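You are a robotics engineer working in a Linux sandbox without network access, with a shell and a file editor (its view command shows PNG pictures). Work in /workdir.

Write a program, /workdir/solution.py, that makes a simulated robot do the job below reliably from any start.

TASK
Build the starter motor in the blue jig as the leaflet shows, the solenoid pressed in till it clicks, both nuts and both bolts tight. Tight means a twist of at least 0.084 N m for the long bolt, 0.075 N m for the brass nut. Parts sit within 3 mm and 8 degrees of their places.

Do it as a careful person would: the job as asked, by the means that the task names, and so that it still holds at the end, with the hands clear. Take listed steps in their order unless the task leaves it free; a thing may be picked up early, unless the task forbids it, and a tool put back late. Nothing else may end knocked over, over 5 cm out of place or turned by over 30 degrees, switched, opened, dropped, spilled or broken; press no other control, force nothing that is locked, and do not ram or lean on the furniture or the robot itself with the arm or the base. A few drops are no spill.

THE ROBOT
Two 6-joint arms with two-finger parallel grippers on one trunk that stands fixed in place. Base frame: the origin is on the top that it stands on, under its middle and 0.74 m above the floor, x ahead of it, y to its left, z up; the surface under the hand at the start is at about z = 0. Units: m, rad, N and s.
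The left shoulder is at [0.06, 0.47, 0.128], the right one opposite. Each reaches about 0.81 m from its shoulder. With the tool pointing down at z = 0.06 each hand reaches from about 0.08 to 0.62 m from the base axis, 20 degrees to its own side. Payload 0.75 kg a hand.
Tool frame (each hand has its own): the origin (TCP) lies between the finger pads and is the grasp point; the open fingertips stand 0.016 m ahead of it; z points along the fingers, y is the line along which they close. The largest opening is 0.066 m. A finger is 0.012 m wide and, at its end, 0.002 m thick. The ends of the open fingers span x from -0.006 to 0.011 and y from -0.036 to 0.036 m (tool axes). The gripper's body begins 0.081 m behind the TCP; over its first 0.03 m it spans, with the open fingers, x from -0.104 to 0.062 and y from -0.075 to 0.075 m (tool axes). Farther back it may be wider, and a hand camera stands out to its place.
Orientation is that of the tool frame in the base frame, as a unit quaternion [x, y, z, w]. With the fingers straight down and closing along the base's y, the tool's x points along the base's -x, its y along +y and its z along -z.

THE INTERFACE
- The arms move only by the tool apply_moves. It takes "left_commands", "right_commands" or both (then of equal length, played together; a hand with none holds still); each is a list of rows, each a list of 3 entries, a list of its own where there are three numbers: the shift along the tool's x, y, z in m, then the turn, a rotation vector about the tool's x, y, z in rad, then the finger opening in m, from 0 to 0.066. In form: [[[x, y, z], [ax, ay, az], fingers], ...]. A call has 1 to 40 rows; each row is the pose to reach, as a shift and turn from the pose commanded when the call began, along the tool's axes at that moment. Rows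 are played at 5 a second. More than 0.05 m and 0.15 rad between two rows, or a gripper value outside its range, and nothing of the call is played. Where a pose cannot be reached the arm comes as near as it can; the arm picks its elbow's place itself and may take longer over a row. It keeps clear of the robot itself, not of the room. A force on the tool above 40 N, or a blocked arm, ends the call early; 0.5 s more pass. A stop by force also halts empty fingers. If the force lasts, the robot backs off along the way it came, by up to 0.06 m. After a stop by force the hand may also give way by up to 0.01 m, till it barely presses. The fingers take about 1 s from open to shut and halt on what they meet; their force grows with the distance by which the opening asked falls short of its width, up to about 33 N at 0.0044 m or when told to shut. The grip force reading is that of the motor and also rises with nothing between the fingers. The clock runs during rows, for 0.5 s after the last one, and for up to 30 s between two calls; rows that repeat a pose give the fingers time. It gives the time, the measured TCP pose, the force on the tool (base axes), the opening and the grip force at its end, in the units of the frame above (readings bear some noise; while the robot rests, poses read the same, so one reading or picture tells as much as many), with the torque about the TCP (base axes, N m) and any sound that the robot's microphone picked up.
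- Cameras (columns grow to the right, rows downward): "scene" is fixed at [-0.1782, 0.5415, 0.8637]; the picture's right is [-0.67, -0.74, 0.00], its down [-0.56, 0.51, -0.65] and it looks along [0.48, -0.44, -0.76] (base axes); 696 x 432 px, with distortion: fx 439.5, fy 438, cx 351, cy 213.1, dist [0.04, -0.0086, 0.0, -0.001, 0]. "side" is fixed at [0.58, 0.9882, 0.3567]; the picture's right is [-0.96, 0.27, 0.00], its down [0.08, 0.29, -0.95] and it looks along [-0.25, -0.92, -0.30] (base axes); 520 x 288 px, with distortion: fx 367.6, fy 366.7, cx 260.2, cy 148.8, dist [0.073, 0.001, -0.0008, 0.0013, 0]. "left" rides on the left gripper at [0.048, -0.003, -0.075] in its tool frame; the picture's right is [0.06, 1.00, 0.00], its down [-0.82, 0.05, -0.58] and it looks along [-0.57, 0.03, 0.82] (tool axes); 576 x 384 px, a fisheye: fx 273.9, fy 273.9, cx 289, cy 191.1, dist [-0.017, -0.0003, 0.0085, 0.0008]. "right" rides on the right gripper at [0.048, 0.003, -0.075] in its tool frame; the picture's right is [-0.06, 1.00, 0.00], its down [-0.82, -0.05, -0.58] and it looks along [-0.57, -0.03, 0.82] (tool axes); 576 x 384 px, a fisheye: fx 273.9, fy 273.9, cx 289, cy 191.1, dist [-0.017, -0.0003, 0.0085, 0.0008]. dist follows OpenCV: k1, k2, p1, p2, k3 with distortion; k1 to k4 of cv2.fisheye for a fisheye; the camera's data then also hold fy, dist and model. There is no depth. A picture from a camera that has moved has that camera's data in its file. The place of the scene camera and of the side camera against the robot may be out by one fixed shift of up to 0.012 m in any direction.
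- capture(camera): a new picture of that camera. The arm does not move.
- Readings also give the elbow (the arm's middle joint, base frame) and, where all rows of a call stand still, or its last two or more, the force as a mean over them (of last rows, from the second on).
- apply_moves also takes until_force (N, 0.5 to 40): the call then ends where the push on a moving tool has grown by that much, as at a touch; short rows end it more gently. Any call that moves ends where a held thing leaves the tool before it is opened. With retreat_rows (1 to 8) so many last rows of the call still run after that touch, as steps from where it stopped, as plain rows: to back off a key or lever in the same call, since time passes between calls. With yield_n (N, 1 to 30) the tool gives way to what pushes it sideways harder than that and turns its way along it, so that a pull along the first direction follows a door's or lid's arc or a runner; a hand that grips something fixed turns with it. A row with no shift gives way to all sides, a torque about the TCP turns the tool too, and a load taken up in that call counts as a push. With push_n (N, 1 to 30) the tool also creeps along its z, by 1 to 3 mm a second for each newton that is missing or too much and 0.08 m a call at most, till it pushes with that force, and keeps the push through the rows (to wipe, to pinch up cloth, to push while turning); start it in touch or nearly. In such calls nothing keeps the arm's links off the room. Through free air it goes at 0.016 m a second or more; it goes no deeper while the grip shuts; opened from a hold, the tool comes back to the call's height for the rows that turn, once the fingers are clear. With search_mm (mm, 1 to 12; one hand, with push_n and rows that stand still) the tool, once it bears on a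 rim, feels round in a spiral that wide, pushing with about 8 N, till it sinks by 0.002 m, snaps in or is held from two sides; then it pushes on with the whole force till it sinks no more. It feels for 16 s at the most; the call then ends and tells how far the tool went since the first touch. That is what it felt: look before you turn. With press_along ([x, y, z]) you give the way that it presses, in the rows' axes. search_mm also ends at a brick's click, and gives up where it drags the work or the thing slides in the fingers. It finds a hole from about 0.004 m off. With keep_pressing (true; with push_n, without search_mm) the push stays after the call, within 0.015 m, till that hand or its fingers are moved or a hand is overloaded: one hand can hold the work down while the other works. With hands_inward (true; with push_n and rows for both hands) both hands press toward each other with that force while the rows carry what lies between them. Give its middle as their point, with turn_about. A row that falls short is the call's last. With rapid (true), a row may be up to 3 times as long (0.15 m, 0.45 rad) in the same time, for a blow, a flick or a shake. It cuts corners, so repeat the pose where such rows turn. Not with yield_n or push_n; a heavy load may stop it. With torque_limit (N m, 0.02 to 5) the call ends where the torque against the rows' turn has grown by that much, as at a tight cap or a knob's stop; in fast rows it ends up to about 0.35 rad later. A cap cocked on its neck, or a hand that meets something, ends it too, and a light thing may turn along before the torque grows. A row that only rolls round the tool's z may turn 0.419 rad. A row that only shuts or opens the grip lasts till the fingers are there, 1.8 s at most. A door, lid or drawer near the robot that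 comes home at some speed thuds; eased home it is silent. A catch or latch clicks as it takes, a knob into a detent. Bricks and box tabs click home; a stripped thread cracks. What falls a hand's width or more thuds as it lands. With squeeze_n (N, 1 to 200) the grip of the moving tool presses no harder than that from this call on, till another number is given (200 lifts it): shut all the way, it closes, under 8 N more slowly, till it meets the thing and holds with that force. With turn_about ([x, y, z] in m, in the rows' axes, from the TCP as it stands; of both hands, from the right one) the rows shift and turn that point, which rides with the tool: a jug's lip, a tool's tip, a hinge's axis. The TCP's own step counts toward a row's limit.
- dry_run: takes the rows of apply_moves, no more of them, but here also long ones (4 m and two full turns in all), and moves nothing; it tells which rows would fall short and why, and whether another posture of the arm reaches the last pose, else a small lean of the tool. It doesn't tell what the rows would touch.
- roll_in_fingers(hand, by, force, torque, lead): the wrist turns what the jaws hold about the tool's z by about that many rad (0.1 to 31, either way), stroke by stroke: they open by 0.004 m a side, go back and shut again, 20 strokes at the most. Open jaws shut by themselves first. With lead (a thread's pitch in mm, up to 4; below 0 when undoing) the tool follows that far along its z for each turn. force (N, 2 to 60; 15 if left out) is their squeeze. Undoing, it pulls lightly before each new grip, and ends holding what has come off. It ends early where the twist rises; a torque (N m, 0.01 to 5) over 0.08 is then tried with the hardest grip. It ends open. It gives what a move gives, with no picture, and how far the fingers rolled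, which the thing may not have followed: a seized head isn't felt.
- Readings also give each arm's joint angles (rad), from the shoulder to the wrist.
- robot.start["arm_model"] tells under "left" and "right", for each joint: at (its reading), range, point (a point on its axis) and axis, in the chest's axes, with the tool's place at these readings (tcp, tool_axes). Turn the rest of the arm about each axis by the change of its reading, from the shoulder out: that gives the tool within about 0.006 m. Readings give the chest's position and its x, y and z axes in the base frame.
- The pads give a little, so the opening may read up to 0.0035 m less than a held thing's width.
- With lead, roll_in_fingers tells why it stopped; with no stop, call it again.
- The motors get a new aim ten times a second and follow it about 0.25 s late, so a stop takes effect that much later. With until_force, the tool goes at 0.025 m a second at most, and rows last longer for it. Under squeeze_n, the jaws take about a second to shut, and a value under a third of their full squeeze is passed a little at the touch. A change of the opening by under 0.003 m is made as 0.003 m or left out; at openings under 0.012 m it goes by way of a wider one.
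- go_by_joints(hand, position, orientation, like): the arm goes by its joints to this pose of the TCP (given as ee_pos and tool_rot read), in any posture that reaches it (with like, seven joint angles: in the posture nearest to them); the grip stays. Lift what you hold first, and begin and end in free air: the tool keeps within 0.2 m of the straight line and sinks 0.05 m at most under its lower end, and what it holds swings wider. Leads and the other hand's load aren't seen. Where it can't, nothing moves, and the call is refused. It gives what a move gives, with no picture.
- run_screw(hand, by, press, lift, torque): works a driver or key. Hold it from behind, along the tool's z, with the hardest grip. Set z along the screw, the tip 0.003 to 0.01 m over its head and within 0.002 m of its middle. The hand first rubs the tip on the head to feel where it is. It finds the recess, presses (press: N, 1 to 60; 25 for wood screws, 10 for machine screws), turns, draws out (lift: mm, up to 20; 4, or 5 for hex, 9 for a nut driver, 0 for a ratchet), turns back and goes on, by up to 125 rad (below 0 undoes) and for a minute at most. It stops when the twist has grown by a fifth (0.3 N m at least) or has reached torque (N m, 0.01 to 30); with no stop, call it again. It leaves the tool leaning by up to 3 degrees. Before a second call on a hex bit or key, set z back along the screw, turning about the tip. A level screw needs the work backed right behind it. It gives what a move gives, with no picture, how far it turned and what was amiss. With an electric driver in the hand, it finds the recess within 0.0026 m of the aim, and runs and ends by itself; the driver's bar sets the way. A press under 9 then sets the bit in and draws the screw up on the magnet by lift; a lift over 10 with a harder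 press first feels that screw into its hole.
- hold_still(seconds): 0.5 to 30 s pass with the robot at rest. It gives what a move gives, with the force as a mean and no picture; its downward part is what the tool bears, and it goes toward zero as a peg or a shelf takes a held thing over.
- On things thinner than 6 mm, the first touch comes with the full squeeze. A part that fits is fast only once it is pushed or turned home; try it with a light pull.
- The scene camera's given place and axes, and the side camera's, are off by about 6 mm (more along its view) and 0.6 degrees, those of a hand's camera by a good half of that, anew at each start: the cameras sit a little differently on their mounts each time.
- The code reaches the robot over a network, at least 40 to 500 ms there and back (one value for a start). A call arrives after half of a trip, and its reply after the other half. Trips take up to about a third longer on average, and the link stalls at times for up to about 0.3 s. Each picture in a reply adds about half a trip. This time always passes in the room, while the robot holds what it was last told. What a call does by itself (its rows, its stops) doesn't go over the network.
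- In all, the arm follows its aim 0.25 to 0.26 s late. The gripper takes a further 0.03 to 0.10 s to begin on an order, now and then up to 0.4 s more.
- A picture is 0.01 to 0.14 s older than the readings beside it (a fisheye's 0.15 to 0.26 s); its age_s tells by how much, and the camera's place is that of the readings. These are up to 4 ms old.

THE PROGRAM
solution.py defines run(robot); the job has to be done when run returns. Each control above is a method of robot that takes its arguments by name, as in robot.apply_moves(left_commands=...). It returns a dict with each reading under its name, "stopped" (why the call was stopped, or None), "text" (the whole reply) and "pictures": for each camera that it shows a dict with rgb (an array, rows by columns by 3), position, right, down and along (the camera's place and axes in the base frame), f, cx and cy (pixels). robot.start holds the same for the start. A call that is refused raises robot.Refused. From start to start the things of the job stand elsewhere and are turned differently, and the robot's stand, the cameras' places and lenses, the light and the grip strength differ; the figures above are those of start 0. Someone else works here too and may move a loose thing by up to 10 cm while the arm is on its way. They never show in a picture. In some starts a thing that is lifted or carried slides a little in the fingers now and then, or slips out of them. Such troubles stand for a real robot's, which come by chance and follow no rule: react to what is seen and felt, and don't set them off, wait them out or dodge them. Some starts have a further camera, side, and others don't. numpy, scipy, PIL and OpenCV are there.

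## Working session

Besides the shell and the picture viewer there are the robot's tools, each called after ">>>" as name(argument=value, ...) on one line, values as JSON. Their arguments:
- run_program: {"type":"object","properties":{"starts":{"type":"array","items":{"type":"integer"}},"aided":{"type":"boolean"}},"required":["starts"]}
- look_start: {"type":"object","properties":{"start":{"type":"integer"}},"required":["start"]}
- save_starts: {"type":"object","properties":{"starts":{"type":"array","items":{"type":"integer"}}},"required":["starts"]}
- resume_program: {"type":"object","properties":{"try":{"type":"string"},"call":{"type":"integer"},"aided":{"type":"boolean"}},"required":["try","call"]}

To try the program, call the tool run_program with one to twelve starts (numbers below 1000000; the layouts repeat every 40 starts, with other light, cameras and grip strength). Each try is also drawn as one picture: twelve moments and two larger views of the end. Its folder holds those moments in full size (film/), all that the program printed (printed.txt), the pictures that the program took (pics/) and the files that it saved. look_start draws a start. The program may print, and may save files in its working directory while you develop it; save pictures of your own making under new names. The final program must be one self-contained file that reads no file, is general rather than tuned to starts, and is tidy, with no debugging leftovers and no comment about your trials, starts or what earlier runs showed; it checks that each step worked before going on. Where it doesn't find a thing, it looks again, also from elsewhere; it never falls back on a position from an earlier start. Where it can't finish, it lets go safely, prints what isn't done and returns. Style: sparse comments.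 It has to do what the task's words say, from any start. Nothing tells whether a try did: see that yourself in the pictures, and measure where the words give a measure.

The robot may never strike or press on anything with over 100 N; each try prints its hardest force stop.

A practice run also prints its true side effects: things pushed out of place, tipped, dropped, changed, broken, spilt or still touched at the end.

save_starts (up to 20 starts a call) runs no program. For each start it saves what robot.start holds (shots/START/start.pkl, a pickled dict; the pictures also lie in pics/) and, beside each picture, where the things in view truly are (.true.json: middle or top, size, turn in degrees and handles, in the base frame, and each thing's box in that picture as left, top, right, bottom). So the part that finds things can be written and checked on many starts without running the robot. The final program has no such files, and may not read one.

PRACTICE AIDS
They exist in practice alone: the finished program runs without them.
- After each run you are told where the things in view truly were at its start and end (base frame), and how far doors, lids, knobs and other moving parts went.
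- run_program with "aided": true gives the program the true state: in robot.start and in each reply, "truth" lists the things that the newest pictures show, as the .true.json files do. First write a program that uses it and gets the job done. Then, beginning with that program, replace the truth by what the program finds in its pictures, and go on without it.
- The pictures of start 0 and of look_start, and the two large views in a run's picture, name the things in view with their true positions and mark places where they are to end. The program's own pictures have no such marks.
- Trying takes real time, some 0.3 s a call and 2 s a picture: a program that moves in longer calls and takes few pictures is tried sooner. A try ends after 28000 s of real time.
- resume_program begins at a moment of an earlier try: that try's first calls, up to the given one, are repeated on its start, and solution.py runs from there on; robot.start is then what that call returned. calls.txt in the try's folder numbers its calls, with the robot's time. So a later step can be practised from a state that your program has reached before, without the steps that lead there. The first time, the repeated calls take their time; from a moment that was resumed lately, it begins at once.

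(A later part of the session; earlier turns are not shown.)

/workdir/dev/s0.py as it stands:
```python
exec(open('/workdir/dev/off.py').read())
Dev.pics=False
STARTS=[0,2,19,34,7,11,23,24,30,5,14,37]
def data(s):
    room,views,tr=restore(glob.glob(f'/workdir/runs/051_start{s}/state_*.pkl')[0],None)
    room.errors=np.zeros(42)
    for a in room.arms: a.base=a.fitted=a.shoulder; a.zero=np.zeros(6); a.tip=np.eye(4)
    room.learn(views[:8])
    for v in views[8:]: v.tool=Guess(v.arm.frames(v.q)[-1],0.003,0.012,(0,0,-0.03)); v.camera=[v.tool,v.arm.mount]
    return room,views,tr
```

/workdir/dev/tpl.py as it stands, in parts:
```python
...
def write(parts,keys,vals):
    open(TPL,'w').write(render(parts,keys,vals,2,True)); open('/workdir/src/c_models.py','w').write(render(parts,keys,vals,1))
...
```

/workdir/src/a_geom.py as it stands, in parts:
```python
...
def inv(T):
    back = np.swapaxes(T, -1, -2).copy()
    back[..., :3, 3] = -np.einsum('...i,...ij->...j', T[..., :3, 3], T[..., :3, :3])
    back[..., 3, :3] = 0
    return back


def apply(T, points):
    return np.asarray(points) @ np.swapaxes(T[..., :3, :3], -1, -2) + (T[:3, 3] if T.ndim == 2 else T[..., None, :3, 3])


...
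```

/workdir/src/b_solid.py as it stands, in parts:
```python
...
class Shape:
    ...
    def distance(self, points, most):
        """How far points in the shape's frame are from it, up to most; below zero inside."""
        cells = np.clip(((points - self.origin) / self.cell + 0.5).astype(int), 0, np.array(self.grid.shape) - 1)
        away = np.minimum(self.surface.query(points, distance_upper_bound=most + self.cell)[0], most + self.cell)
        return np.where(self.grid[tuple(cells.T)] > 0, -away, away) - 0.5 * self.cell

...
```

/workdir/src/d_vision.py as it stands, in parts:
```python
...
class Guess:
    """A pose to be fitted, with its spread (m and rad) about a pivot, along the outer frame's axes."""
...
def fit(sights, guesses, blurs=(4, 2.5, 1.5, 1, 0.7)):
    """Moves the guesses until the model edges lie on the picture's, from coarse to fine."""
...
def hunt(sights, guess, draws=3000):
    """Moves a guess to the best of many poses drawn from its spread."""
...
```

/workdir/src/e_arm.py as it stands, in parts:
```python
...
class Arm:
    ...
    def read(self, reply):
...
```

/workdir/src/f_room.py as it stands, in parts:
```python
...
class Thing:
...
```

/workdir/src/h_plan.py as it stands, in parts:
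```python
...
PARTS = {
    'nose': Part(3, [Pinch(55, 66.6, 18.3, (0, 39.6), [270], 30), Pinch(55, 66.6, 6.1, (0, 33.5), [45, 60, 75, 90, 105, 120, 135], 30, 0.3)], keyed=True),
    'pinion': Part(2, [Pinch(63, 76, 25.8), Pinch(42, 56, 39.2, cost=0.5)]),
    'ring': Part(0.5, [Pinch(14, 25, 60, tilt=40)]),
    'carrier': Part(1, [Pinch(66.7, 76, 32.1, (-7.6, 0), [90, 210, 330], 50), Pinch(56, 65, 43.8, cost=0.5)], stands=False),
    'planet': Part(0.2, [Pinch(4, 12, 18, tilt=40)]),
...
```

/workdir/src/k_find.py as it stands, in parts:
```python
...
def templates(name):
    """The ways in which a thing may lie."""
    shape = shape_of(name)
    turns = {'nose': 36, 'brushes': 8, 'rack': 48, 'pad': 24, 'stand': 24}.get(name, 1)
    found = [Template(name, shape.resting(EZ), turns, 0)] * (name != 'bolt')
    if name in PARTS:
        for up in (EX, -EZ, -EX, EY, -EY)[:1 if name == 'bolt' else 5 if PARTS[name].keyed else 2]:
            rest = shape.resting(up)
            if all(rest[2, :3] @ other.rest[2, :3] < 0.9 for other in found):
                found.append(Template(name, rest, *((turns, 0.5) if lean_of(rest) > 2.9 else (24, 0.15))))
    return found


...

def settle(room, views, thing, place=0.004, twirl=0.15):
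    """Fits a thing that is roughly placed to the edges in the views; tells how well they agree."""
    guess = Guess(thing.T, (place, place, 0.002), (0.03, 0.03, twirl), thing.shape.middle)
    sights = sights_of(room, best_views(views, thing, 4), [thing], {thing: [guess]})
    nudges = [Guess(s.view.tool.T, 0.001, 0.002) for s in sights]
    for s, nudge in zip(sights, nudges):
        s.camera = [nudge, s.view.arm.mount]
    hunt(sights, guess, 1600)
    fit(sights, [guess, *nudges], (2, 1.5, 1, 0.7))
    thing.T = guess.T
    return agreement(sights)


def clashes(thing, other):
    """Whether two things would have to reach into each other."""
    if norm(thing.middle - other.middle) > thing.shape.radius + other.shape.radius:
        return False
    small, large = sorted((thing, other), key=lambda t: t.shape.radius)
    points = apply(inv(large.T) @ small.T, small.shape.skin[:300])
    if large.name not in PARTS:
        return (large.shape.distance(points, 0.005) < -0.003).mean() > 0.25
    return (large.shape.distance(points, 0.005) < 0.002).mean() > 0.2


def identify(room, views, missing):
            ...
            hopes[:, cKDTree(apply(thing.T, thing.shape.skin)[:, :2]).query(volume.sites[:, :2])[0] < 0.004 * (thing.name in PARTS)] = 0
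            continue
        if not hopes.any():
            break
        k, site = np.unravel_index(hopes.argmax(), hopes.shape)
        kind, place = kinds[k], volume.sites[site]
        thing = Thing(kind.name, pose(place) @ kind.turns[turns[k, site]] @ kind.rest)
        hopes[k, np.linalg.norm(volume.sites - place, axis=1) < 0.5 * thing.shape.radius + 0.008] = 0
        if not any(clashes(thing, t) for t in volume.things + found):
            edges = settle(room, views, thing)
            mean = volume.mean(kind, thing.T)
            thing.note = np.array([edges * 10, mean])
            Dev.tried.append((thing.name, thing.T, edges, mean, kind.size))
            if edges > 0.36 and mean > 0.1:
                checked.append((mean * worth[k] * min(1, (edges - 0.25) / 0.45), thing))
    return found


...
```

```bash
cd /workdir; cat src/i_skills.py src/j_screws.py
```

```text
# ---------------------------------------------------------------- handling parts

class Fitter:
    def __init__(self, room):
        self.room = room

    def study(self, views, subjects=None, socket=None):
        """Fits the hands, the motor's play on the jig, the subjects' guesses and the part that is to be entered."""
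        room, subjects, jig = self.room, subjects or {}, self.room.named('jig')[0]
        built = [t for t in room.things if t.seated and t not in subjects]
        motor = Guess(np.eye(4), (0.0005, 0.0005, 0.0001), (0.001, 0.001, 0.005), jig.middle)
        own = {t: Guess(t.T, (0.0004, 0.0004, 0.0002), (0.004, 0.004, 0.05)) for t in built if t is socket and t.name != 'nose'}
        chains = {t: [motor, own.get(t, t.T)] for t in built if not t.covered} | subjects
        sights = sights_of(room, views, [jig, *chains], chains)
        for view in views:
            hunt([s for s in sights if s.view is view and s.thing not in subjects], view.tool)
        guesses = [*own.values(), *(chain[-1] for chain in subjects.values())]
        for guess in [*own.values(), *(link for chain in subjects.values() for link in chain * len(chain))]:
            hunt(sights, guess)
        fit(sights, [motor, *guesses, *(view.tool for view in views)], (2.5, 2, 1.5, 1, 0.7))
        for t in built:
            t.T = motor.T @ (own[t].T if t in own else t.T)
        log('  study', *[f'{v.arm.name[0]}{tw(v.tool.prior @ inv(v.tool.prior) @ twist(v.tool.moved()))[:3]} {agreement([s for s in sights if s.thing not in subjects], None, v):.2f}' for v in views], 'motor', (apply(motor.T, jig.middle) - jig.middle)[:2] / MM, *[tw(twist(g.moved()))[[0, 1, 5]] for g in own.values()])
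        for view in views:
            if view.q is view.arm.q:
                view.arm.correct(view.tool.T)
        return sights

    def watch(self, arm, target, postures, way, anew=False):
        """Brings the other hand's camera to where it sees the target, looking along this way or against it."""
        room, watcher = self.room, self.room.other(arm)
        q, frames = viewpoints(watcher, target, [0.15, 0.18, 0.21, 0.26], [15, 30, 45, 60], 0.15)
        balls = np.concatenate([room.balls(arm, posture) for posture in postures])
        score = (3 if anew else 1.5) * np.abs(frames[:, :3, 2] @ unit(way * [1, 1, 0])) - np.abs(frames[:, 2, 2] + 0.5)
        score += np.minimum(slack(q) / 0.2, 1) - 8 * np.linalg.norm(frames[:, :3, 3] - target, axis=1)
        score += 0.4 * (not anew) * (np.abs(q - watcher.q).max(1) < 0.25) - 0.1 * np.abs(q - watcher.q).max(1)
        for thing in room.things:
            if thing.seated and not thing.covered:
                eyes, spot = apply(inv(thing.T), frames[:, :3, 3]), apply(inv(thing.T), target)
                score -= 1.5 * thing.shape.hides(spot + 0.008 * unit(eyes - spot), eyes)
        if watcher.opening < OPEN:
            watcher.set_fingers(OPEN)
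        if not room.visit(watcher, q[np.argsort(-score)], balls):
            room.make_way(arm, postures)

    def locate(self, arm, thing, doubt):
        """Fits a loose thing in the hand's camera; tells how far it is from where it was thought to be."""
        view, twirl = View(arm), 0.3 if thing.name in THREADS else 0.04 + 15 * doubt
        guess = Guess(thing.T, (doubt, doubt, 0.001), (0.02, 0.02, twirl), thing.shape.middle)
        sights = sights_of(self.room, [view], [thing], {thing: [guess]})
        hunt(sights, guess)
        fit(sights, [guess, view.tool], (3, 2, 1.5, 1, 0.7))
        log('locate', thing.name, (apply(guess.T, thing.shape.middle) - thing.middle) / MM, tw(guess.T @ inv(thing.T))[3:], 'tool', tw(inv(arm.tool) @ view.tool.T), agreement(sights))
        if agreement(sights) < 0.33:
            thing.lost = True
            raise Trouble(f"the {thing.name} isn't where it was")
        thing.T = guess.T
        arm.correct(view.tool.T)
        return guess.moved()

    def take(self, arm, thing, grasp, width, height, spare):
        room, grasp = self.room, inv(thing.T) @ shift(z=height) @ thing.T @ grasp
        arm.forget()
        before = arm.solve(thing.T @ grasp @ shift(z=-BACK))
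        room.make_way(arm, [before, arm.solve(thing.T @ grasp)])
        arm.set_fingers(width + spare)
        room.travel(arm, before)
        moved = self.locate(arm, thing, 0.005)
        if norm(moved[3:]) > 0.2:
            raise Trouble(f'the {thing.name} is turned otherwise than it seemed')
        arm.go(thing.T @ grasp @ shift(z=-0.028), 0.08, 0.0015)
        self.locate(arm, thing, 0.0015)
        for height in (0, 0.0015, 0.003):
            arm.go(shift(z=height) @ thing.T @ grasp, 0.04, 0.001)
            log('at grasp', tw(inv(thing.T @ grasp) @ arm.tool), arm.force)
            for opening in (width + 0.003, width - 0.001):
                if 0.012 < opening < arm.opening - 0.003:
                    arm.set_fingers(opening)
            arm.set_fingers(0)
            log('gap', arm.gap / MM, width / MM, arm.squeeze, tw(inv(thing.T @ grasp) @ arm.tool))
            if arm.gap < width + 0.004:
                break
            arm.set_fingers(width + spare)
        if abs(arm.gap - width) > 0.004 or arm.gap < 0.0008:
            arm.set_fingers(width + spare)
            arm.go(arm.tool @ shift(z=-BACK), 0.08)
            raise Trouble(f'the fingers missed the {thing.name}')
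        if thing.name in THREADS:
            grasp = rz(-wrap(heading(grasp[:3, 1]) - np.pi / 2, SIXTH)) @ grasp
        above = shift(z=room.lift(thing)) @ arm.tool
        arm.hold(thing, inv(grasp), width, PARTS[thing.name].weight)
        arm.go(above, 0.06)
        self.look_held(arm)

    def look_held(self, arm):
        """Fits the held part in the hand's own camera."""
        view, thing = View(arm), arm.held
        grip = Guess(arm.grip, (0.0015, 0.0006, 0.0015), (0.01, 0.015 + 0.012 * arm.load, 0.03), apply(inv(arm.grip), (PAD, 0, 0.01)))
        sights = sights_of(self.room, [view], [thing], {thing: [view.tool, grip]})
        hunt(sights, grip)
        fit(sights, [grip], (2.5, 2, 1.5, 1, 0.7))
        log('held', thing.name, tw(inv(arm.grip) @ grip.T), agreement(sights))
        arm.grip = grip.T

    def look_over(self, arm, seat, around=False):
        """Fits the held part against the work, from two sides or, if asked or if those don't do, from three."""
        watcher, thing = self.room.other(arm), arm.held
        views = [View(arm), View(watcher)]
        while True:
            if around:
                self.watch(arm, arm.foot, [arm.q], np.cross((watcher.tool @ watcher.mount)[:3, 2], EZ), True)
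                views.append(View(watcher))
            grip = Guess(arm.grip, 0.001, 0.03, apply(inv(arm.grip), (PAD, 0, 0.01)))
            sights = self.study(views, {thing: [views[0].tool, grip]}, seat.socket)
            log('held', thing.name, tw(inv(arm.grip) @ grip.T), *[agreement(sights, thing, v) for v in views], dev_true(self.room, thing, arm.tool @ grip.T))
            arm.grip = grip.T
            if around or np.linalg.eigvalsh(views[0].tool.spread[:3, :3])[-1] < 0.0015 ** 2:
                return
            around = True

    def lower(self, arm, path, height):
        """Lowers the held part along a path in light steps, pressing at its end; tells how far above the height it stays."""
        floor, stride = path(height)[2, 3], 0.009
        while True:
            left = arm.foot[2] - floor
            goal = max(0, left - left / np.ceil(max(left, 0.001) / stride))
            arm.go(path(height + goal) @ inv(arm.grip), 0.04, free=False)
            log('  lower', goal / MM, (arm.part - path(height + goal))[:3, 3] / MM, arm.force, arm.gap / MM)
            caught, stride = arm.foot[2] - floor > goal + 0.0035, 0.012
            if caught or goal < 1e-4:
                break
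        if height == 0 and not (caught and arm.held.name == 'bolt') and goal < 1e-4:
            arm.go(path(-0.005) @ inv(arm.grip), 0.04, free=False)
            log('  pressed', (arm.part - path(0))[:3, 3] / MM, arm.force, arm.gap / MM)
        return arm.foot[2] - floor

    def line_up(self, arm, seat, height, around=False):
        for _ in range(3):
            self.look_over(arm, seat, around or seat.name == 'bolt')
            miss, around = untwist(inv(seat.at(height)) @ arm.part), False
            log('  gate', miss[:3] / MM, miss[3:] / DEG)
            arm.hover(seat.at(height))
            if norm(miss[:2]) < 0.0025 and norm(miss[3:5]) < 0.03:
                break

    def feed(self, arm, seat, height):
        """Lowers the part to this height; where it catches, lifts it a little and tries the likeliest other spot."""
        def path(z):
            return pose(aside[:3]) @ seat.at(z) @ turn(aside[3:])

        rng, aside = self.room.rng, np.zeros(6)
        spots = rng.normal(0, 0.0008, (300, 2))
        near = np.exp(-np.linalg.norm(spots[:, None] - spots, axis=-1) ** 2 / 0.0006 ** 2)
        chance, caught = np.ones(len(spots)), np.inf
        for attempt in range(12):
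            above = self.lower(arm, path, height)
            if above < (0.0035 if height else seat.slop):
                return
            if above < caught - 0.003:
                chance[:], caught = 1, above
            log('  caught', above / MM, aside[:2] / MM)
            chance *= 1 - 0.7 * np.exp(-np.linalg.norm(spots - aside[:2], axis=1) ** 2 / 0.0007 ** 2)
            clear = height + above + 0.004
            arm.go(path(clear + 0.001) @ inv(arm.grip), 0.03, free=False)
            if attempt % 3 == 0 or seat.name == 'bolt':
                self.line_up(arm, seat, clear, around=attempt > 0)
            if attempt:
                aside = np.r_[spots[(near @ chance).argmax()], 0, rng.normal(0, 0.005, 3)]
                arm.hover(path(clear))
        raise Trouble(f"the {arm.held.name} doesn't go in")

    def insert(self, arm, seat, height, spare):
        postures = [arm.solve(seat.at(z) @ inv(arm.grip)) for z in (height, seat.gates[0])]
        across, watched = arm.frames(postures[0])[-1][:3, 1], seat.gates[0]
        self.watch(arm, seat.at(watched - 0.004)[:3, 3], [arm.q, *postures], across)
        self.room.travel(arm, arm.solve(seat.at(watched + HOVER) @ inv(arm.grip)))
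        self.line_up(arm, seat, watched + HOVER / 2)
        for gate, below in zip(seat.gates, [*seat.gates[1:], height]):
            arm.hover(seat.at(gate), 0.002)
            if gate < watched - 0.05:
                self.watch(arm, seat.at(gate - 0.004)[:3, 3], postures, across)
            self.line_up(arm, seat, gate)
            self.feed(arm, seat, below)
        log('down', tw(inv(seat.at(0)) @ arm.part))
        self.let_go(arm, spare)

    def withdraw(self, arm):
        """Lifts the held part out of whatever it is in."""
        arm.held.T = arm.part
        if (rise := self.room.lift(arm.held)) > LIFT or arm.foot[2] < 0.3:
            with contextlib.suppress(Trouble):
                arm.go(shift(z=rise) @ arm.tool, 0.05)

    def set_down(self, arm, plan):
        room, thing = self.room, arm.held
        for _ in range(3):
            goal, (height, spare) = plan.goal_on_bench(arm)
            above = arm.solve(shift(z=LIFT) @ goal @ inv(arm.grip))
            room.make_way(arm, [above, arm.solve(goal @ inv(arm.grip))])
            room.travel(arm, above)
            self.look_held(arm)
            if np.isfinite(reachable(arm, goal @ inv(arm.grip), 0.01)):
                break
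        arm.go(shift(z=0.012) @ goal @ inv(arm.grip), 0.05, 0.002)
        self.lower(arm, lambda z: shift(z=z) @ goal, height)
        self.let_go(arm, spare)
        thing.T = shift(*(thing.T - goal)[:2, 3]) @ goal
        self.locate(arm, thing, 0.003)

    def let_go(self, arm, spare):
        arm.load = 0.0
        arm.go(arm.tool, 0.03, free=False)
        arm.release()
        arm.set_fingers(arm.width + spare)
        arm.go(arm.tool @ shift(z=-BACK), 0.08)

    def inspect(self, thing, seat):
        """Fits the part where it was put; tells whether it sits in its seat."""
        views = [View(arm) for arm in self.room.arms]
        guess = Guess(seat.at(0), (0.0015, 0.0015, 0.004), 0.04, thing.shape.middle)
        sights = self.study(views, {thing: [guess]})
        miss, seen = untwist(inv(seat.at(0)) @ guess.T), agreement(sights, thing)
        log('inspect', thing.name, tw(twist(miss)), *[agreement(sights, thing, v) for v in views])
        askew = norm(miss[3:5]) > 0.09 or PARTS[thing.name].keyed and abs(miss[5]) > 0.1
        aside = min(norm(apply(twist(miss), z * EZ)[:2]) for z in (0, thing.shape.high[2]))
        thing.seated = seen > 0.3 and aside < 0.003 and abs(miss[2]) < 0.003 and not askew
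        thing.T = seat.at(0) @ twist(miss * [0.5, 0.5, 0.5, 0, 0, 1]) if thing.seated else guess.T
        thing.lost = seen <= 0.3
        return thing.seated

    def poise(self, arm, spot, turns, costs):
        """Brings the shut fingertips to just above the spot, in the best of these orientations."""
        ends = apply(turns, [(PAD - PAD_HALF, 0, TIP), (PAD + PAD_HALF, 0, TIP)])
        share = 0.5 + 0.5 * np.tanh((ends[:, 0, 2:] - ends[:, 1, 2:]) / 0.001)
        tools = turns.copy()
        tools[:, :3, 3] = spot - ends[:, 0] - share * (ends[:, 1] - ends[:, 0])
        arm.forget()
        score = rate(self.room, arm, tools, np.zeros(len(tools)), 0.02, [(0.004, 0, 0)])[0] - costs
        if not np.isfinite(score.max()):
            raise Trouble(f"the {arm.name} hand can't get to where it has to press")
        tool = tools[score.argmax()]
        self.room.make_way(arm, arm.solve(np.array([tool, tool @ shift(z=-BACK)])))
        arm.set_fingers(0.03)
        self.room.travel(arm, arm.solve(tool @ shift(z=-BACK)))
        self.study([View(arm)])
        arm.set_fingers(0)
        arm.go(shift(z=0.003) @ tool, 0.05, 0.0012)
        log('poise', score.max(), tw(inv(tool) @ arm.tool))

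    def click_in(self, solenoid, nose):
        """One hand holds the nose down by its flange, so that it can't tip while the other presses."""
        left, right = self.room.arms
        slants = [(a, t, r) for a in range(-30, 31, 15) for t in (35, 45, 55) for r in (90, 270)]
        turns = np.array([pose(axes=nose.T[:3, :3]) @ rz(a * DEG) @ ry(-t * DEG) @ rz(r * DEG) @ DOWN for a, t, r in slants])
        self.poise(left, apply(nose.T, (-0.0425, 0, 0.0192)), turns, 0)
        left.press(12, 10)
        slants = [(a, t, r) for t in (0, 10, 20, 30) for a in range(0, 360 if t else 1, 30) for r in range(0, 360, 90)]
        turns = np.array([pose(axes=nose.T[:3, :3]) @ turn(t * DEG * np.r_[polar(1, a), 0]) @ rz(r * DEG) @ DOWN for a, t, r in slants])
        self.poise(right, apply(solenoid.T, (-0.003, 0, 0.0758)), turns, np.array(slants)[:, 1] / 50)
        clicked = any(right.press(force) for force in (10, 18, 24, 30))
        for arm in (right, left):
            arm.back_off(shift(z=0.015) @ arm.tool @ shift(z=-0.04))
        return clicked


# ---------------------------------------------------------------- nuts and bolts

class Thread:
    """A screw's pitch, flats and the height for the fingertips (mm), and the twist (N m) to give it."""

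    def __init__(self, pitch, flats, hold, deep, twist):
        self.pitch, self.flats, self.hold, self.deep, self.twist = pitch * MM, flats * MM, hold * MM, deep * MM, twist


THREADS = {'nut': Thread(1.25, 13, 4, 2.8, 0.12), 'bolt': Thread(0.8, 10, 128.5, 127.5, 0.12)}
SIXTH, ENGAGED = np.pi / 3, 0.007


class Screwing:
    """Runs a screw down to its home and tightens it, with strokes of the wrist."""

    def __init__(self, fitter, seat):
        self.fitter, self.room, self.screw, self.seat = fitter, fitter.room, seat.thing, seat
        self.thread = THREADS[seat.name]
        self.height, self.spare = seat.thing.T[2, 3] - self.home[2, 3], self.thread.flats + 0.0065
        self.hold = self.thread.hold
        self.arm, self.slant = self.choose_hand()

    @property
    def home(self):
        return self.seat.at(-ENGAGED)

    def posture(self, arm, slant, back=0.0):
        """Joint angles that put the wrist's axis through the screw's flats."""
        flats = shift(*self.home[:3, 3]) @ shift(z=self.height + self.hold + 0.002)
        return arm.solve(flats @ slant @ shift(z=0.002 - TIP - back - arm.tip[2, 3]) @ arm.tip)

    def choose_hand(self):
        tilts, ways = (a.ravel() for a in np.meshgrid(np.arange(0, 33, 1.5) * DEG, AZIMUTHS * DEG))
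        slants, scores = spin(2, ways) @ spin(1, tilts) @ spin(2, -ways) @ DOWN, []
        for arm in self.room.arms:
            arm.forget()
            q = np.array([self.posture(arm, slants, back) for back in (0, 0.012)]) * [1, 1, 1, 1, 1, 0]
            reach = slack(q).min(0)
            scores.append(np.where(reach > 0.02, 0.5 * np.minimum(reach, 0.15) - tilts, -np.inf))
        side, k = np.unravel_index(np.argmax(scores), (2, len(slants)))
        if not np.isfinite(scores[side][k]):
            raise Trouble(f'neither hand can turn the {self.screw.name}')
        log('driver', side, tilts[k] / DEG, scores[side][k])
        return self.room.arms[side], slants[k]

    def window(self):
        """The longest span of the wrist that starts on two flats and keeps the fingers free and level."""
        arm = self.arm
        q = self.posture(arm, self.slant)
        flat = wrap(q[5] + heading(arm.frames(q)[-1][:3, 1]) - heading(self.screw.T[:3, 1]), SIXTH)
        steps = np.arange(-42, 42)
        steps = steps[np.abs(flat + steps * SIXTH / 12) < 2.9]
        q = np.c_[np.tile(q[:5], (len(steps), 1)), flat + steps * SIXTH / 12]
        free = np.min([self.room.clearance(arm, q, gap, 0.003, [self.screw]) for gap in (self.thread.flats, self.spare)], 0)
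        rocking = 0.3 if self.height > 0.0015 else 0.2
        merit = np.minimum(free / 0.001, (rocking - np.abs(arm.frames(q)[-1][:, 2, 1])) / 0.03)
        spans = [(min(merit[i:j + 1].min(), 1) * 100 + j - i + min(merit[i:j + 1].min(), 2) - abs(q[i, 5] - arm.q[5]) / 10, i, j)
                 for i in np.flatnonzero(steps % 12 == 0) for j in range(i + 5, min(i + 60, len(q) - 1) + 1)]
        _, i, j = max(spans)
        return q[i, 5], q[j, 5]

    def look(self, doubt):
        """Measures how high the screw stands and where the hand is."""
        screw, views = self.screw, [View(self.arm), View(self.room.other(self.arm))]
        start = shift(z=self.height) @ pose(self.home[:3, 3], screw.T[:3, :3])
        guess = Guess(start, (0.0003, 0.0003, doubt), (0.003, 0.003, 0.1))
        sights = self.fitter.study(views, {screw: [guess]}, self.seat.socket)
        log('  look', self.height / MM, tw(inv(self.home) @ guess.T), *[agreement(sights, screw, v) for v in views], dev_screw(screw))
        screw.T, self.height = guess.T, guess.T[2, 3] - self.home[2, 3]

    def centre(self):
        arm = self.arm
        for _ in range(3):
            q = np.r_[self.posture(arm, self.slant)[:5], arm.q[5]]
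            miss = (arm.frames(q)[-1] - arm.tool)[:3, 3]
            log('  centre', miss / MM)
            if norm(miss) < 0.001:
                break
            arm.follow([q], 0.03)

    def tighten(self, last):
        """Turns on with the hardest grip; tells whether the twist stopped that twice running."""
        arm, stops = self.arm, 0
        arm.set_fingers(0, squeeze_n=200)
        while stops < 2 and arm.q[5] < last - 0.1:
            free = arm.roll(min(last, arm.q[5] + 0.35), 0.04, torque_limit=self.thread.twist)
            stops = 0 if free else stops + 1
            log('  tighten', free, arm.q[5] / DEG, arm.gap / MM, arm.torque[2])
        return stops == 2

    def stroke(self):
        """Grips the flats and turns; tells by how much, and whether the screw came tight."""
        arm, screw, thread = self.arm, self.screw, self.thread
        self.hold = thread.deep if self.height < 0.0015 else thread.hold
        first, last = self.window()
        arm.roll(first)
        self.centre()
        arm.relax(0, squeeze_n=10)
        start, tight = arm.q[5], False
        if abs(arm.gap - thread.flats) < 0.002:
            step = 0.15 if self.height < 0.001 + (last - first) * thread.pitch / 6 else 0.4
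            tight = not arm.roll(last, step, torque_limit=0.05) and self.tighten(last)
        turned, held = arm.q[5] - start, abs(arm.gap - thread.flats) < 0.002
        log('stroke', first / DEG, last / DEG, turned / DEG, tight, arm.gap / MM, arm.force, (arm.tool[2, 3] - TIP - self.home[2, 3] - self.height - self.hold) / MM)
        if held:
            self.height -= turned * thread.pitch / (2 * np.pi)
            screw.T = pose(screw.T[:3, 3], rz(heading(arm.tool[:3, 1]) - np.pi / 2)[:3, :3])
        arm.relax(self.spare, squeeze_n=200)
        return turned * held, tight and held

    def run(self, short=None):
        """Tells whether the screw is home and tight, or as far short of that as asked."""
        arm, room, screw = self.arm, self.room, self.screw
        q = np.r_[self.posture(arm, self.slant)[:5], 0]
        self.fitter.watch(arm, apply(screw.T, self.hold * EZ), [arm.q, q], arm.frames(q)[-1][:3, 1])
        arm.set_fingers(self.spare + 0.006)
        room.travel(arm, np.r_[self.posture(arm, self.slant, 0.012)[:5], self.window()[0]])
        self.look(0.002)
        self.centre()
        arm.set_fingers(self.spare)
        rolled, idle, tight = 0, 0, False
        while idle < 5 and not tight and not (short and self.height < short):
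            if not rolled:
                before = self.height
            turned, tight = self.stroke()
            rolled += max(turned, 0.01)
            if tight or turned < 0.3 or rolled > 5:
                self.look(0.0007)
                idle = 0 if before - self.height > self.thread.pitch * 0.4 else idle + 1
                rolled = 0
        arm.go(arm.tool @ shift(z=-0.025), 0.06)
        screw.T = pose(self.seat.at(self.height - ENGAGED)[:3, 3], screw.T[:3, :3])
        return (tight or short) and self.height < 0.0025
```

```bash
cd /workdir; cat dev/hook.py dev/x4.py dev/go.sh dev/off.py dev/lib.py dev/ov.py; ls start0/pics runs | tail -40
```

```text
# ---- dev hooks
import pickle, time, os, sys, io, traceback
np.set_printoptions(precision=1, suppress=True, linewidth=170)
import collections
NAMES=collections.defaultdict(str,{'nose casting':'nose','pinion clutch':'pinion','ring gear':'ring','planet carrier':'carrier','planet gear':'planet','bearing plate':'bearing','armature':'armature','magnet barrel':'barrel','solenoid plunger':'plunger','brush plate':'brushes','brush cover':'cover','new solenoid':'solenoid','long bolt':'bolt','brass nut':'nut','square block':'pad','bolt block':'stand'})
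class Dev: calls=0; t0=time.time(); simt=0; truth=[]; n=0; wait=0; log=None; pics=True; met=set(); all={}
def log(*a):
    if Dev.log is None: Dev.log=open('log.txt','a')
    print(f'[{Dev.calls} {Dev.simt:.0f}s]',*[f'{x:.2f}' if isinstance(x,float) else x for x in a],file=Dev.log,flush=True)
def tw(T): x=untwist(T); return np.r_[x[:3]/MM,x[3:]/DEG]
class Proxy:
    def __init__(s,r): s._r=r; s.start=r.start; s.Refused=r.Refused; Dev.truth=r.start.get('truth',[])
    def __getattr__(s,n):
        f=getattr(s._r,n)
        def g(**k):
            t=time.time(); r=f(**k); Dev.wait+=time.time()-t; Dev.calls+=1; Dev.simt=r.get('time',Dev.simt)
            if r.get('truth'):
                Dev.truth=r['truth']
                for t in Dev.truth:
                    Dev.all[t['name'],tuple(t['centre'])]=t
                    if t['name'] not in Dev.met: Dev.met.add(t['name']); open('met.txt','a').write(str(t)+'\n')
            odd=[l for l in r['text'].split('\n') if not l.startswith(('left_','right_','time','chest','left ','right ')) and l.strip()]
            if r['stopped'] or (odd and n!='capture'): log('  reply',n,r['stopped'],' | '.join(odd)[:400])
            return r
        return g
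class Pk(pickle.Pickler):
    def persistent_id(s,o):
        if isinstance(o,Proxy): return 'robot'
        if isinstance(o,Shape): return next(n[5:] for n in list(globals()) if n.startswith('make_') and n[5:] in Dev.shapes and shape_of(n[5:]) is o)
        if isinstance(o,type) and o.__name__ in globals() and globals()[o.__name__] is o and o.__module__==Arm.__module__: return 'class:'+o.__name__
Dev.shapes={n[5:] for n in list(globals()) if n.startswith('make_') and n!='make_way'}
def checkpoint(obj,tag):
    with open(f'state_{Dev.calls}.pkl','wb') as f: Pk(f).dump((obj,Dev.calls))
    log('CHECKPOINT',tag,Dev.calls,f'real {time.time()-Dev.t0:.0f} wait {Dev.wait:.0f} cpu {time.process_time():.0f}')
def restore(path,robot):
    u=pickle.Unpickler(open(path,'rb')); 
    class U(pickle.Unpickler):
        def persistent_load(s,k): return robot if k=='robot' else globals()[k[6:]] if k.startswith('class:') else shape_of(k)
    obj,Dev.calls=U(open(path,'rb')).load(); return obj
def overlay(sights,tag):
    pics={}
    for s in sights: pics.setdefault(id(s.picture),[]).append(s)
    Dev.n+=1; out=[]
    for ss in pics.values():
        pic=ss[0].picture; im=cv2.resize((255*(pic.rgb/255.)**0.75).astype(np.uint8),None,fx=2,fy=2,interpolation=cv2.INTER_CUBIC)
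        for s in ss:
            if len(s.k)<1: continue
            uv=((pic.pixels(apply(s.relative(),s.shape.points[s.k]))+0.25)*2).round().astype(int); uv=uv[((uv>=0)&(uv<pic.size*2-1)).all(1)]
            c=(255,0,0) if any(isinstance(l,Guess) for l in s.place) else (0,255,0)
            im[uv[:,1],uv[:,0]]=c; im[uv[:,1],uv[:,0]+1]=c; im[uv[:,1]+1,uv[:,0]]=c
        out.append(im[:768,:1152])
    if out: os.makedirs('ov',exist_ok=True); cv2.imwrite(f'ov/{Dev.calls:04d}_{Dev.n}{tag}.jpg',np.hstack(out)[:,:,::-1],[1,88])
_fit=fit
def fit(sights,guesses,*a,**k):
    _fit(sights,guesses,*a,**k)
    if Dev.pics: overlay(sights,'')
_learn=Room.learn
def learn(self,views):
    _learn(self,views); r=np.array([tw(inv(v.arm.frames(v.q)[-1])@v.tool.T) for v in views]); log('learn',len(views),np.sqrt((r**2).mean(0)),'trunk',tw(twist(self.errors[36:]))[[0,1,5]])
Room.learn=learn
def truepose(t):
    sh=shape_of(NAMES[t['name']]); R=rz(t['yaw']*DEG)
    if t['name']=='brush plate': R=R@turn(-t['tilt']*DEG*np.cross(EZ,unit((*EYE,0))))
    return pose(t['centre'])@R@pose(-sh.middle)

_route=Room.route
def route(self,arm,goal,level,*a):
    t=time.process_time(); p=_route(self,arm,goal,level,*a)
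    if arm.held: T=arm.frames(p)[-1]@arm.grip; log('route',level,len(p),'tilt',float(np.arccos(np.clip(T[:,2,2],-1,1)).max()/DEG),arm.q,goal,time.process_time()-t)
    return p
Room.route=route

WEIGH=True
def weigh(arm,T):
    if not WEIGH or PARTS[arm.held.name].weight<1: return
    fs=[]
    for z in (0.03,0.0,0.03,0.0): arm.go(shift(z=z)@T,0.06); fs.append(arm.force[2])
    log('weigh',arm.held.name,np.array(fs),np.mean(fs))

def dev_screw(s): return [(t['centre'][2],t['yaw']) for t in Dev.truth if NAMES[t['name']]==s.name and norm(t['centre']-s.middle)<0.016]

def dev_true(room,thing,T):
    n=[t for t in Dev.truth if t['name']=='nose casting']; mine=room.named('nose')
    if n and mine and mine[0].seated: Dev.off=mine[0].middle-n[0]['centre']
    m=apply(T,thing.shape.middle)-getattr(Dev,'off',0)
    return [('est-true',(m-t['centre'])/MM,t['tilt'],round(lean_of(T)/DEG,1)) for t in Dev.truth if NAMES[t['name']]==thing.name and norm(t['centre']-m)<0.02]
Dev.tried=[]

RESUME=None; PRE=''; STOP=0; MAXTROUBLE=2
class Halt(Exception): pass
def dev_trouble(job):
    Dev.troubles=getattr(Dev,'troubles',0)+1
    if Dev.troubles>MAXTROUBLE: raise Halt()
def run(robot):
    robot=Proxy(robot)
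    try:
        job=restore(RESUME,robot)
        if isinstance(job,Fitter):
            f=job; job=Job(f.room); job.todo=job.todo[-5:]
            for t in f.room.things: t.lost=False
            for a in f.room.arms: a.sighted=None
        room=job.room; exec(PRE)
        while len(job.todo)>STOP:
            action,seat=job.todo[0]; checkpoint(job,action+' '+seat.name); getattr(job,action)(seat); name=job.todo.pop(0)[1].name
            log('TRUTH',[(t['centre'],t['yaw'],t['tilt']) for t in Dev.truth if NAMES[t['name']] in (name,seat.socket.name)])
        checkpoint(job,'end')
    except Exception: traceback.print_exc(file=sys.stdout)
#!/bin/bash
# go.sh RUN CALL extra-python files...
echo -e "\nRESUME=$( [ "$1" = - ] && echo None || echo "'$(ls -d /workdir/runs/$1* | head -1)/state_$2.pkl'")\n$3" > /workdir/dev/opt.py
shift 3; python3 /workdir/dev/build.py hook.py "$@" opt.py; python3 -c "import ast;ast.parse(open('/workdir/solution.py').read())"
import sys,os,glob
sys.path.insert(0,'/workdir/dev')
exec(open('/workdir/dev/lib.py').read())
os.chdir('/workdir/tmp')
exec(open('/workdir/dev/hook.py').read())
log=lambda *a: print(*[f'{x:.2f}' if isinstance(x,float) else x for x in a])
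def load(run,call): return restore(glob.glob(f'/workdir/runs/{run}*/state_{call}.pkl')[0],None)
import glob,pickle,json,time,sys,os
for _f in sorted(glob.glob('/workdir/src/[a-y]_*.py')): exec(compile(open(_f).read(),_f,'exec'))
np.set_printoptions(precision=2,suppress=True,linewidth=170)
from util import save,tile,start,truth,loadpic
def crop(pic,M,shape,n=300,half=None,marks=(),gamma=0.75,centre=None):
    c=apply(M,shape.middle if centre is None else centre); half=half or shape.radius*1.0
    d=unit(c); up=M[:3,2]
    if abs(d@up)>0.97: up=np.array([0,1.,0])
    r=unit(np.cross(d,up)); dn=np.cross(d,r); f=half/norm(c)
    u,v=np.meshgrid(np.linspace(-f,f,n),np.linspace(-f,f,n))
    uv=pic.pixels(d+u[...,None]*r+v[...,None]*dn).astype('f4')
    im=(255*(cv2.remap(pic.rgb,uv,None,cv2.INTER_CUBIC)/255.)**gamma).astype(np.uint8)
    for P,col in marks:
        q=np.c_[P@r,P@dn]/(P@d)[:,None]; q=((q/f+1)/2*(n-1)).round().astype(int)
        q=q[((q>=0)&(q<n-1)).all(1)]; im[q[:,1],q[:,0]]=col; im[q[:,1],q[:,0]+1]=col
    return im
def draw(s,n=300,**kw):
    M=s.relative(); k=outline(s.picture,s.shape,M,[(sh,inv(s.product(s.camera))@s.product(ch)) for sh,ch in s.screens],most=3000)
    return crop(s.picture,M,s.shape,n,marks=[(apply(M,s.shape.points[k]),(255,0,0))],**kw)
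def label(im,t):
    cv2.putText(im,str(t),(2,12),0,0.42,(0,0,0),3); cv2.putText(im,str(t),(2,12),0,0.42,(255,255,0),1); return im
import sys,glob,cv2,numpy as np
# usage: ov.py run cols scale crop(x0,y0,x1,y1 or -) prefixes...
run,cols,sc,crop=sys.argv[1],int(sys.argv[2]),float(sys.argv[3]),sys.argv[4]
d=sorted(glob.glob(f'/workdir/runs/{run}*'))[0]; fs=sorted(glob.glob(d+'/ov/*.jpg'),key=lambda f:int(f.split('_')[-1].split('.')[0])); ims=[]
for p in sys.argv[5:]:
    c=[f for f in fs if int(f.split('/')[-1][:4])==int(p)]
    if not c: print('none',p); continue
    im=cv2.imread(c[-1])
    for k in range(0,im.shape[1],1152):
        x=im[:,k:k+1152]
        if crop!='-': a=list(map(int,crop.split(','))); x=x[a[1]:a[3],a[0]:a[2]]
        x=cv2.resize(x,None,fx=sc,fy=sc,interpolation=cv2.INTER_AREA if sc<1 else cv2.INTER_CUBIC); cv2.putText(x,p,(3,14),0,0.5,(0,255,255),1); ims.append(x)
h=max(i.shape[0] for i in ims); w=max(i.shape[1] for i in ims); out=np.zeros((-(-len(ims)//cols)*h,cols*w,3),np.uint8)
for k,i in enumerate(ims): out[k//cols*h:k//cols*h+i.shape[0],k%cols*w:k%cols*w+i.shape[1]]=i
cv2.imwrite('/workdir/tmp/o.png',out)
044_start10
045_start10
046_start10
047_start10
048_start10
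049_start10
050_start10
050_start11
050_start14
050_start19
050_start2
050_start23
050_start24
050_start30
050_start34
050_start38
050_start5
050_start7
051_start0
051_start11
051_start14
051_start19
051_start2
051_start23
051_start24
051_start30
051_start34
051_start37
051_start5
051_start7

start0/pics:
000_left.json
000_left.png
000_right.json
000_right.png
000_scene.json
000_scene.png
000_side.json
000_side.png
```

View /workdir/start0/pics/000_scene.png

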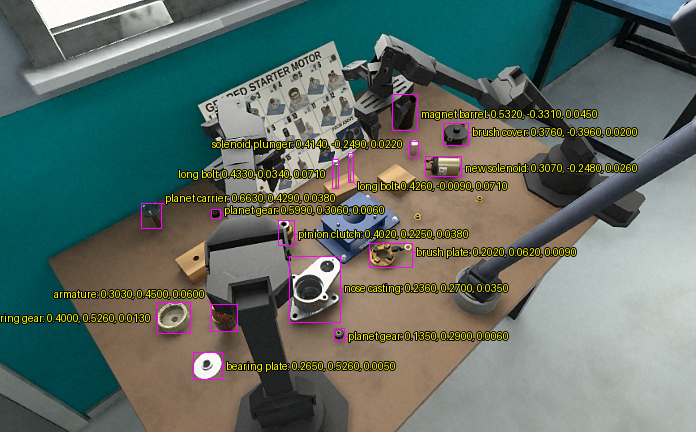

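```bash
cd /workdir; cp -r src tmp/src_bak4; python3 - <<'E'
import re
p='/workdir/src/k_find.py'; s=open(p).read()
s=s.replace("""'brushes': 8,""","""'brushes': 16,""")
s=s.replace('''def settle(room, views, thing, place=0.004, twirl=0.15):
    """Fits a thing that is roughly placed to the edges in the views; tells how well they agree."""
    guess = Guess(thing.T, (place, place, 0.002), (0.03, 0.03, twirl), thing.shape.middle)
''','''def settle(room, views, thing, place=0.004, twirl=0.15, lean=0.03):
    """Fits a thing that is roughly placed to the edges in the views; tells how well they agree."""
    guess = Guess(thing.T, (place, place, 0.0015 + 0.02 * lean), (lean, lean, twirl), thing.shape.middle)
''')
s=s.replace('''    hunt(sights, guess, 1600)
    fit(sights, [guess, *nudges], (2, 1.5, 1, 0.7))
''','''    for _ in range(1 if lean < 0.1 else 3):
        hunt(sights, guess, 1600)
    fit(sights, [guess, *nudges], (2, 1.5, 1, 0.7))
''')
s=s.replace('''    points = apply(inv(large.T) @ small.T, small.shape.skin[:300])
    if large.name not in PARTS:
        return (large.shape.distance(points, 0.005) < -0.003).mean() > 0.25
    return (large.shape.distance(points, 0.005) < 0.002).mean() > 0.2
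''','''    points = apply(small.T, small.shape.skin[:300])
    away = large.shape.distance(apply(inv(large.T), points), 0.02)
    if large.name not in PARTS:
        return (away < (0.015 if large.name == 'leaflet' else -0.003)).mean() > 0.25
    rim = ConvexHull(apply(large.T, large.shape.skin)[:, :2]).equations
    return (away < 0.002).mean() > 0.2 or ((points[:, :2] @ rim[:, :2].T + rim[:, 2]).max(1) < 0).mean() > 0.5
''')
s=s.replace('''        if not any(clashes(thing, t) for t in volume.things + found):
            edges = settle(room, views, thing)
            mean = volume.mean(kind, thing.T)
''','''        if not any(clashes(thing, t) for t in room.things if not t.lost):
            edges, mean = settle(room, views, thing), volume.mean(kind, thing.T)
            if kind.name == 'brushes' or edges < 0.36 < mean:
                leaning = Thing(kind.name, thing.T)
                if (better := settle(room, views, leaning, 0.005, 0.2, 0.2)) > edges + 0.08:
                    thing, edges, mean = leaning, better, volume.mean(kind, leaning.T)
''')
open(p,'w').write(s)
E
cd dev; (OMP_NUM_THREADS=1 python3 t8.py 24 0 2 19 34 7 & OMP_NUM_THREADS=1 python3 t8.py 30 11 23 5 14 37; wait)
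```

```text
30 35 147 lost [] wrong [] med 2.7 415
    rac 8/2.7 nos 6/2.7 sta 7/2.6 pad 6/2.7 bea 6/2.7 rin 6/2.4 cov 6/2.2 sol 6/1.7 bar 6/1.7 car 5/2.5 arm 6/1.3 pin 7/1.2 bru 5/1.2 bolt 0.55 bolt 0.56 pla 7/1.4 plu 6/1.7 pla 7/1.2 pla 7/1.2 nut 6/1.6 nut 5/1.2
24 45 218 lost [] wrong [] med 4.1 442
    rac 8/2.4 nos 7/2.6 pad 7/2.8 sta 7/2.6 bea 7/2.6 rin 5/2.5 bar 6/1.8 sol 6/1.7 bru 5/1.5 pin 6/1.8 cov 5/1.5 arm 6/1.0 car 4/2.0 bolt 0.62 bolt 0.59 pla 7/1.3 nut 6/1.3 nut 6/1.2 pla 6/1.1 plu 5/1.4 pla 6/1.1
11 50 301 lost [] wrong [('planet', 261, 0, 26), ('cover', 299, 0, 106)] med 3.1 476
    rac 6/2.6 pad 8/2.8 nos 6/2.7 sta 7/2.7 bea 6/2.7 rin 5/2.4 bar 6/1.7 sol 5/1.9 arm 6/1.5 car 5/1.9 cov 7/1.1 pin 5/1.8 bru 5/1.5 bolt 0.47 bolt 0.58 pla 7/1.5 nut 6/1.8 pla 6/1.0 pla 4/2.1 plu 5/1.0 nut 4/1.0
0 41 229 lost [] wrong [('barrel', 7, 0, 0), ('solenoid', 7, 91, 92), ('cover', 8, 0, 1), ('nut', 8, 0, 1), ('nut', 178, 0, 2)] med 4.9 494
    nos 7/2.7 rac 7/2.4 pad 8/2.6 sta 7/2.4 cov 6/2.3 bea 7/2.5 rin 6/2.4 sol 6/1.8 bar 7/1.6 bru 6/1.6 arm 7/1.3 pin 7/1.4 car 5/1.6 bolt 0.70 bolt 0.56 pla 7/1.5 pla 8/1.3 plu 6/1.2 nut 6/1.3 pla 7/0.8 nut 5/1.2
2 40 191 lost [] wrong [] med 3.7 494
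    rac 7/2.6 nos 6/2.7 pad 8/2.7 sta 8/2.6 bea 7/2.7 rin 5/2.6 cov 7/2.2 bar 7/1.9 sol 6/1.6 car 5/2.5 bru 5/1.3 pin 7/1.4 arm 6/1.5 bolt 0.66 bolt 0.66 pla 7/1.5 pla 7/1.4 pla 7/1.3 nut 6/1.3 nut 6/1.2 plu 5/1.4
23 43 205 lost [] wrong [] med 2.7 476
    rac 6/2.7 nos 7/2.6 pad 8/2.7 sta 7/2.6 cov 6/2.4 bea 7/2.7 sol 6/2.0 bar 7/2.1 rin 6/2.4 bru 5/1.6 pin 7/1.4 arm 6/0.9 car 4/2.2 bolt 0.68 bolt 0.65 pla 8/1.4 pla 8/1.4 pla 7/1.3 plu 6/1.4 nut 6/1.4 nut 6/0.8
19 42 263 lost [] wrong [('barrel', 8, 0, 0), ('plunger', 8, 0, 3), ('solenoid', 7, 91, 91), ('cover', 7, 0, 1)] med 4.8 494
    rac 7/2.5 nos 6/2.7 pad 7/2.6 sta 7/2.6 rin 6/2.4 bea 6/2.7 cov 6/2.3 bar 6/2.0 bru 6/1.6 sol 6/1.5 car 5/2.3 arm 7/0.9 pin 7/0.8 bolt 0.62 bolt 0.50 pla 8/1.4 pla 8/1.3 pla 7/1.2 nut 7/1.2 plu 5/1.5 nut 5/1.0
5 45 227 lost [] wrong [('pinion', 8, 0, 1), ('barrel', 7, 0, 0)] med 5.0 476
    rac 7/2.4 nos 7/2.5 pad 8/2.7 sta 7/2.6 bea 7/2.4 cov 6/2.1 rin 5/2.4 bar 6/2.0 sol 6/1.8 bru 6/1.6 arm 7/1.5 car 5/2.2 pin 6/0.6 bolt 0.63 bolt 0.62 pla 7/1.5 pla 8/1.4 pla 7/1.4 plu 6/1.6 nut 6/1.1 nut 5/1.1
34 39 189 lost [] wrong [('pinion', 8, 0, 0), ('plunger', 9, 0, 8)] med 6.2 494
    rac 7/2.6 nos 6/2.7 pad 7/2.8 sta 7/2.6 bea 6/2.8 rin 6/2.7 car 7/2.4 sol 5/1.8 bar 6/1.5 arm 6/1.6 bru 5/1.6 cov 5/1.6 pin 7/1.2 bolt 0.56 bolt 0.62 pla 8/1.5 pla 7/1.5 pla 7/1.1 nut 6/1.4 plu 6/0.8 nut 6/0.7
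14 47 258 lost [] wrong [('planet', 2, 0, 18)] med 2.6 479
    rac 7/2.7 nos 6/2.7 pad 7/2.7 sta 7/2.7 bea 7/2.5 car 7/2.5 rin 5/2.6 cov 6/2.3 bar 6/1.9 bru 5/1.5 arm 6/1.5 pin 7/1.4 sol 4/1.1 bolt 0.54 bolt 0.60 pla 7/1.6 pla 7/1.4 nut 6/1.6 plu 5/1.6 pla 7/1.5 nut 5/1.2
7 38 198 lost [] wrong [('nose', 11, 0, 0), ('pinion', 11, 0, 0), ('ring', 11, 0, 2), ('carrier', 11, 0, 1), ('planet', 10, 0, 1), ('planet', 10, 0, 1), ('planet', 10, 0, 2), ('bearing', 10, 0, 1), ('armature', 11, 90, 90), ('barrel', 7, 0, 1), ('plunger', 9, 0, 1), ('solenoid', 9, 91, 92), ('brushes', 10, 8, 7), ('cover', 9, 0, 2), ('bolt', 9, 1, 1), ('bolt', 9, 0, 0)] med 9.8 494
    rac 7/2.7 pad 8/2.8 nos 6/2.7 sta 7/2.6 cov 6/2.3 bea 7/2.7 sol 6/2.0 bar 7/1.9 rin 6/2.3 bru 6/1.5 arm 6/1.6 pin 7/1.4 car 5/1.5 bolt 0.63 bolt 0.63 pla 7/1.4 pla 7/1.3 pla 7/1.3 plu 6/1.5 nut 6/1.2 nut 6/1.2
37 42 130 lost [] wrong [] med 2.9 484
    rac 8/2.7 pad 8/2.8 nos 6/2.7 sta 7/2.6 cov 6/2.4 bea 6/2.7 sol 6/1.9 rin 5/2.5 bar 6/1.8 bru 6/1.5 pin 6/1.9 arm 6/1.5 car 4/2.5 bolt 0.57 bolt 0.60 pla 7/1.4 pla 7/1.4 nut 7/1.4 plu 5/1.5 pla 6/0.9 nut 5/1.0
```

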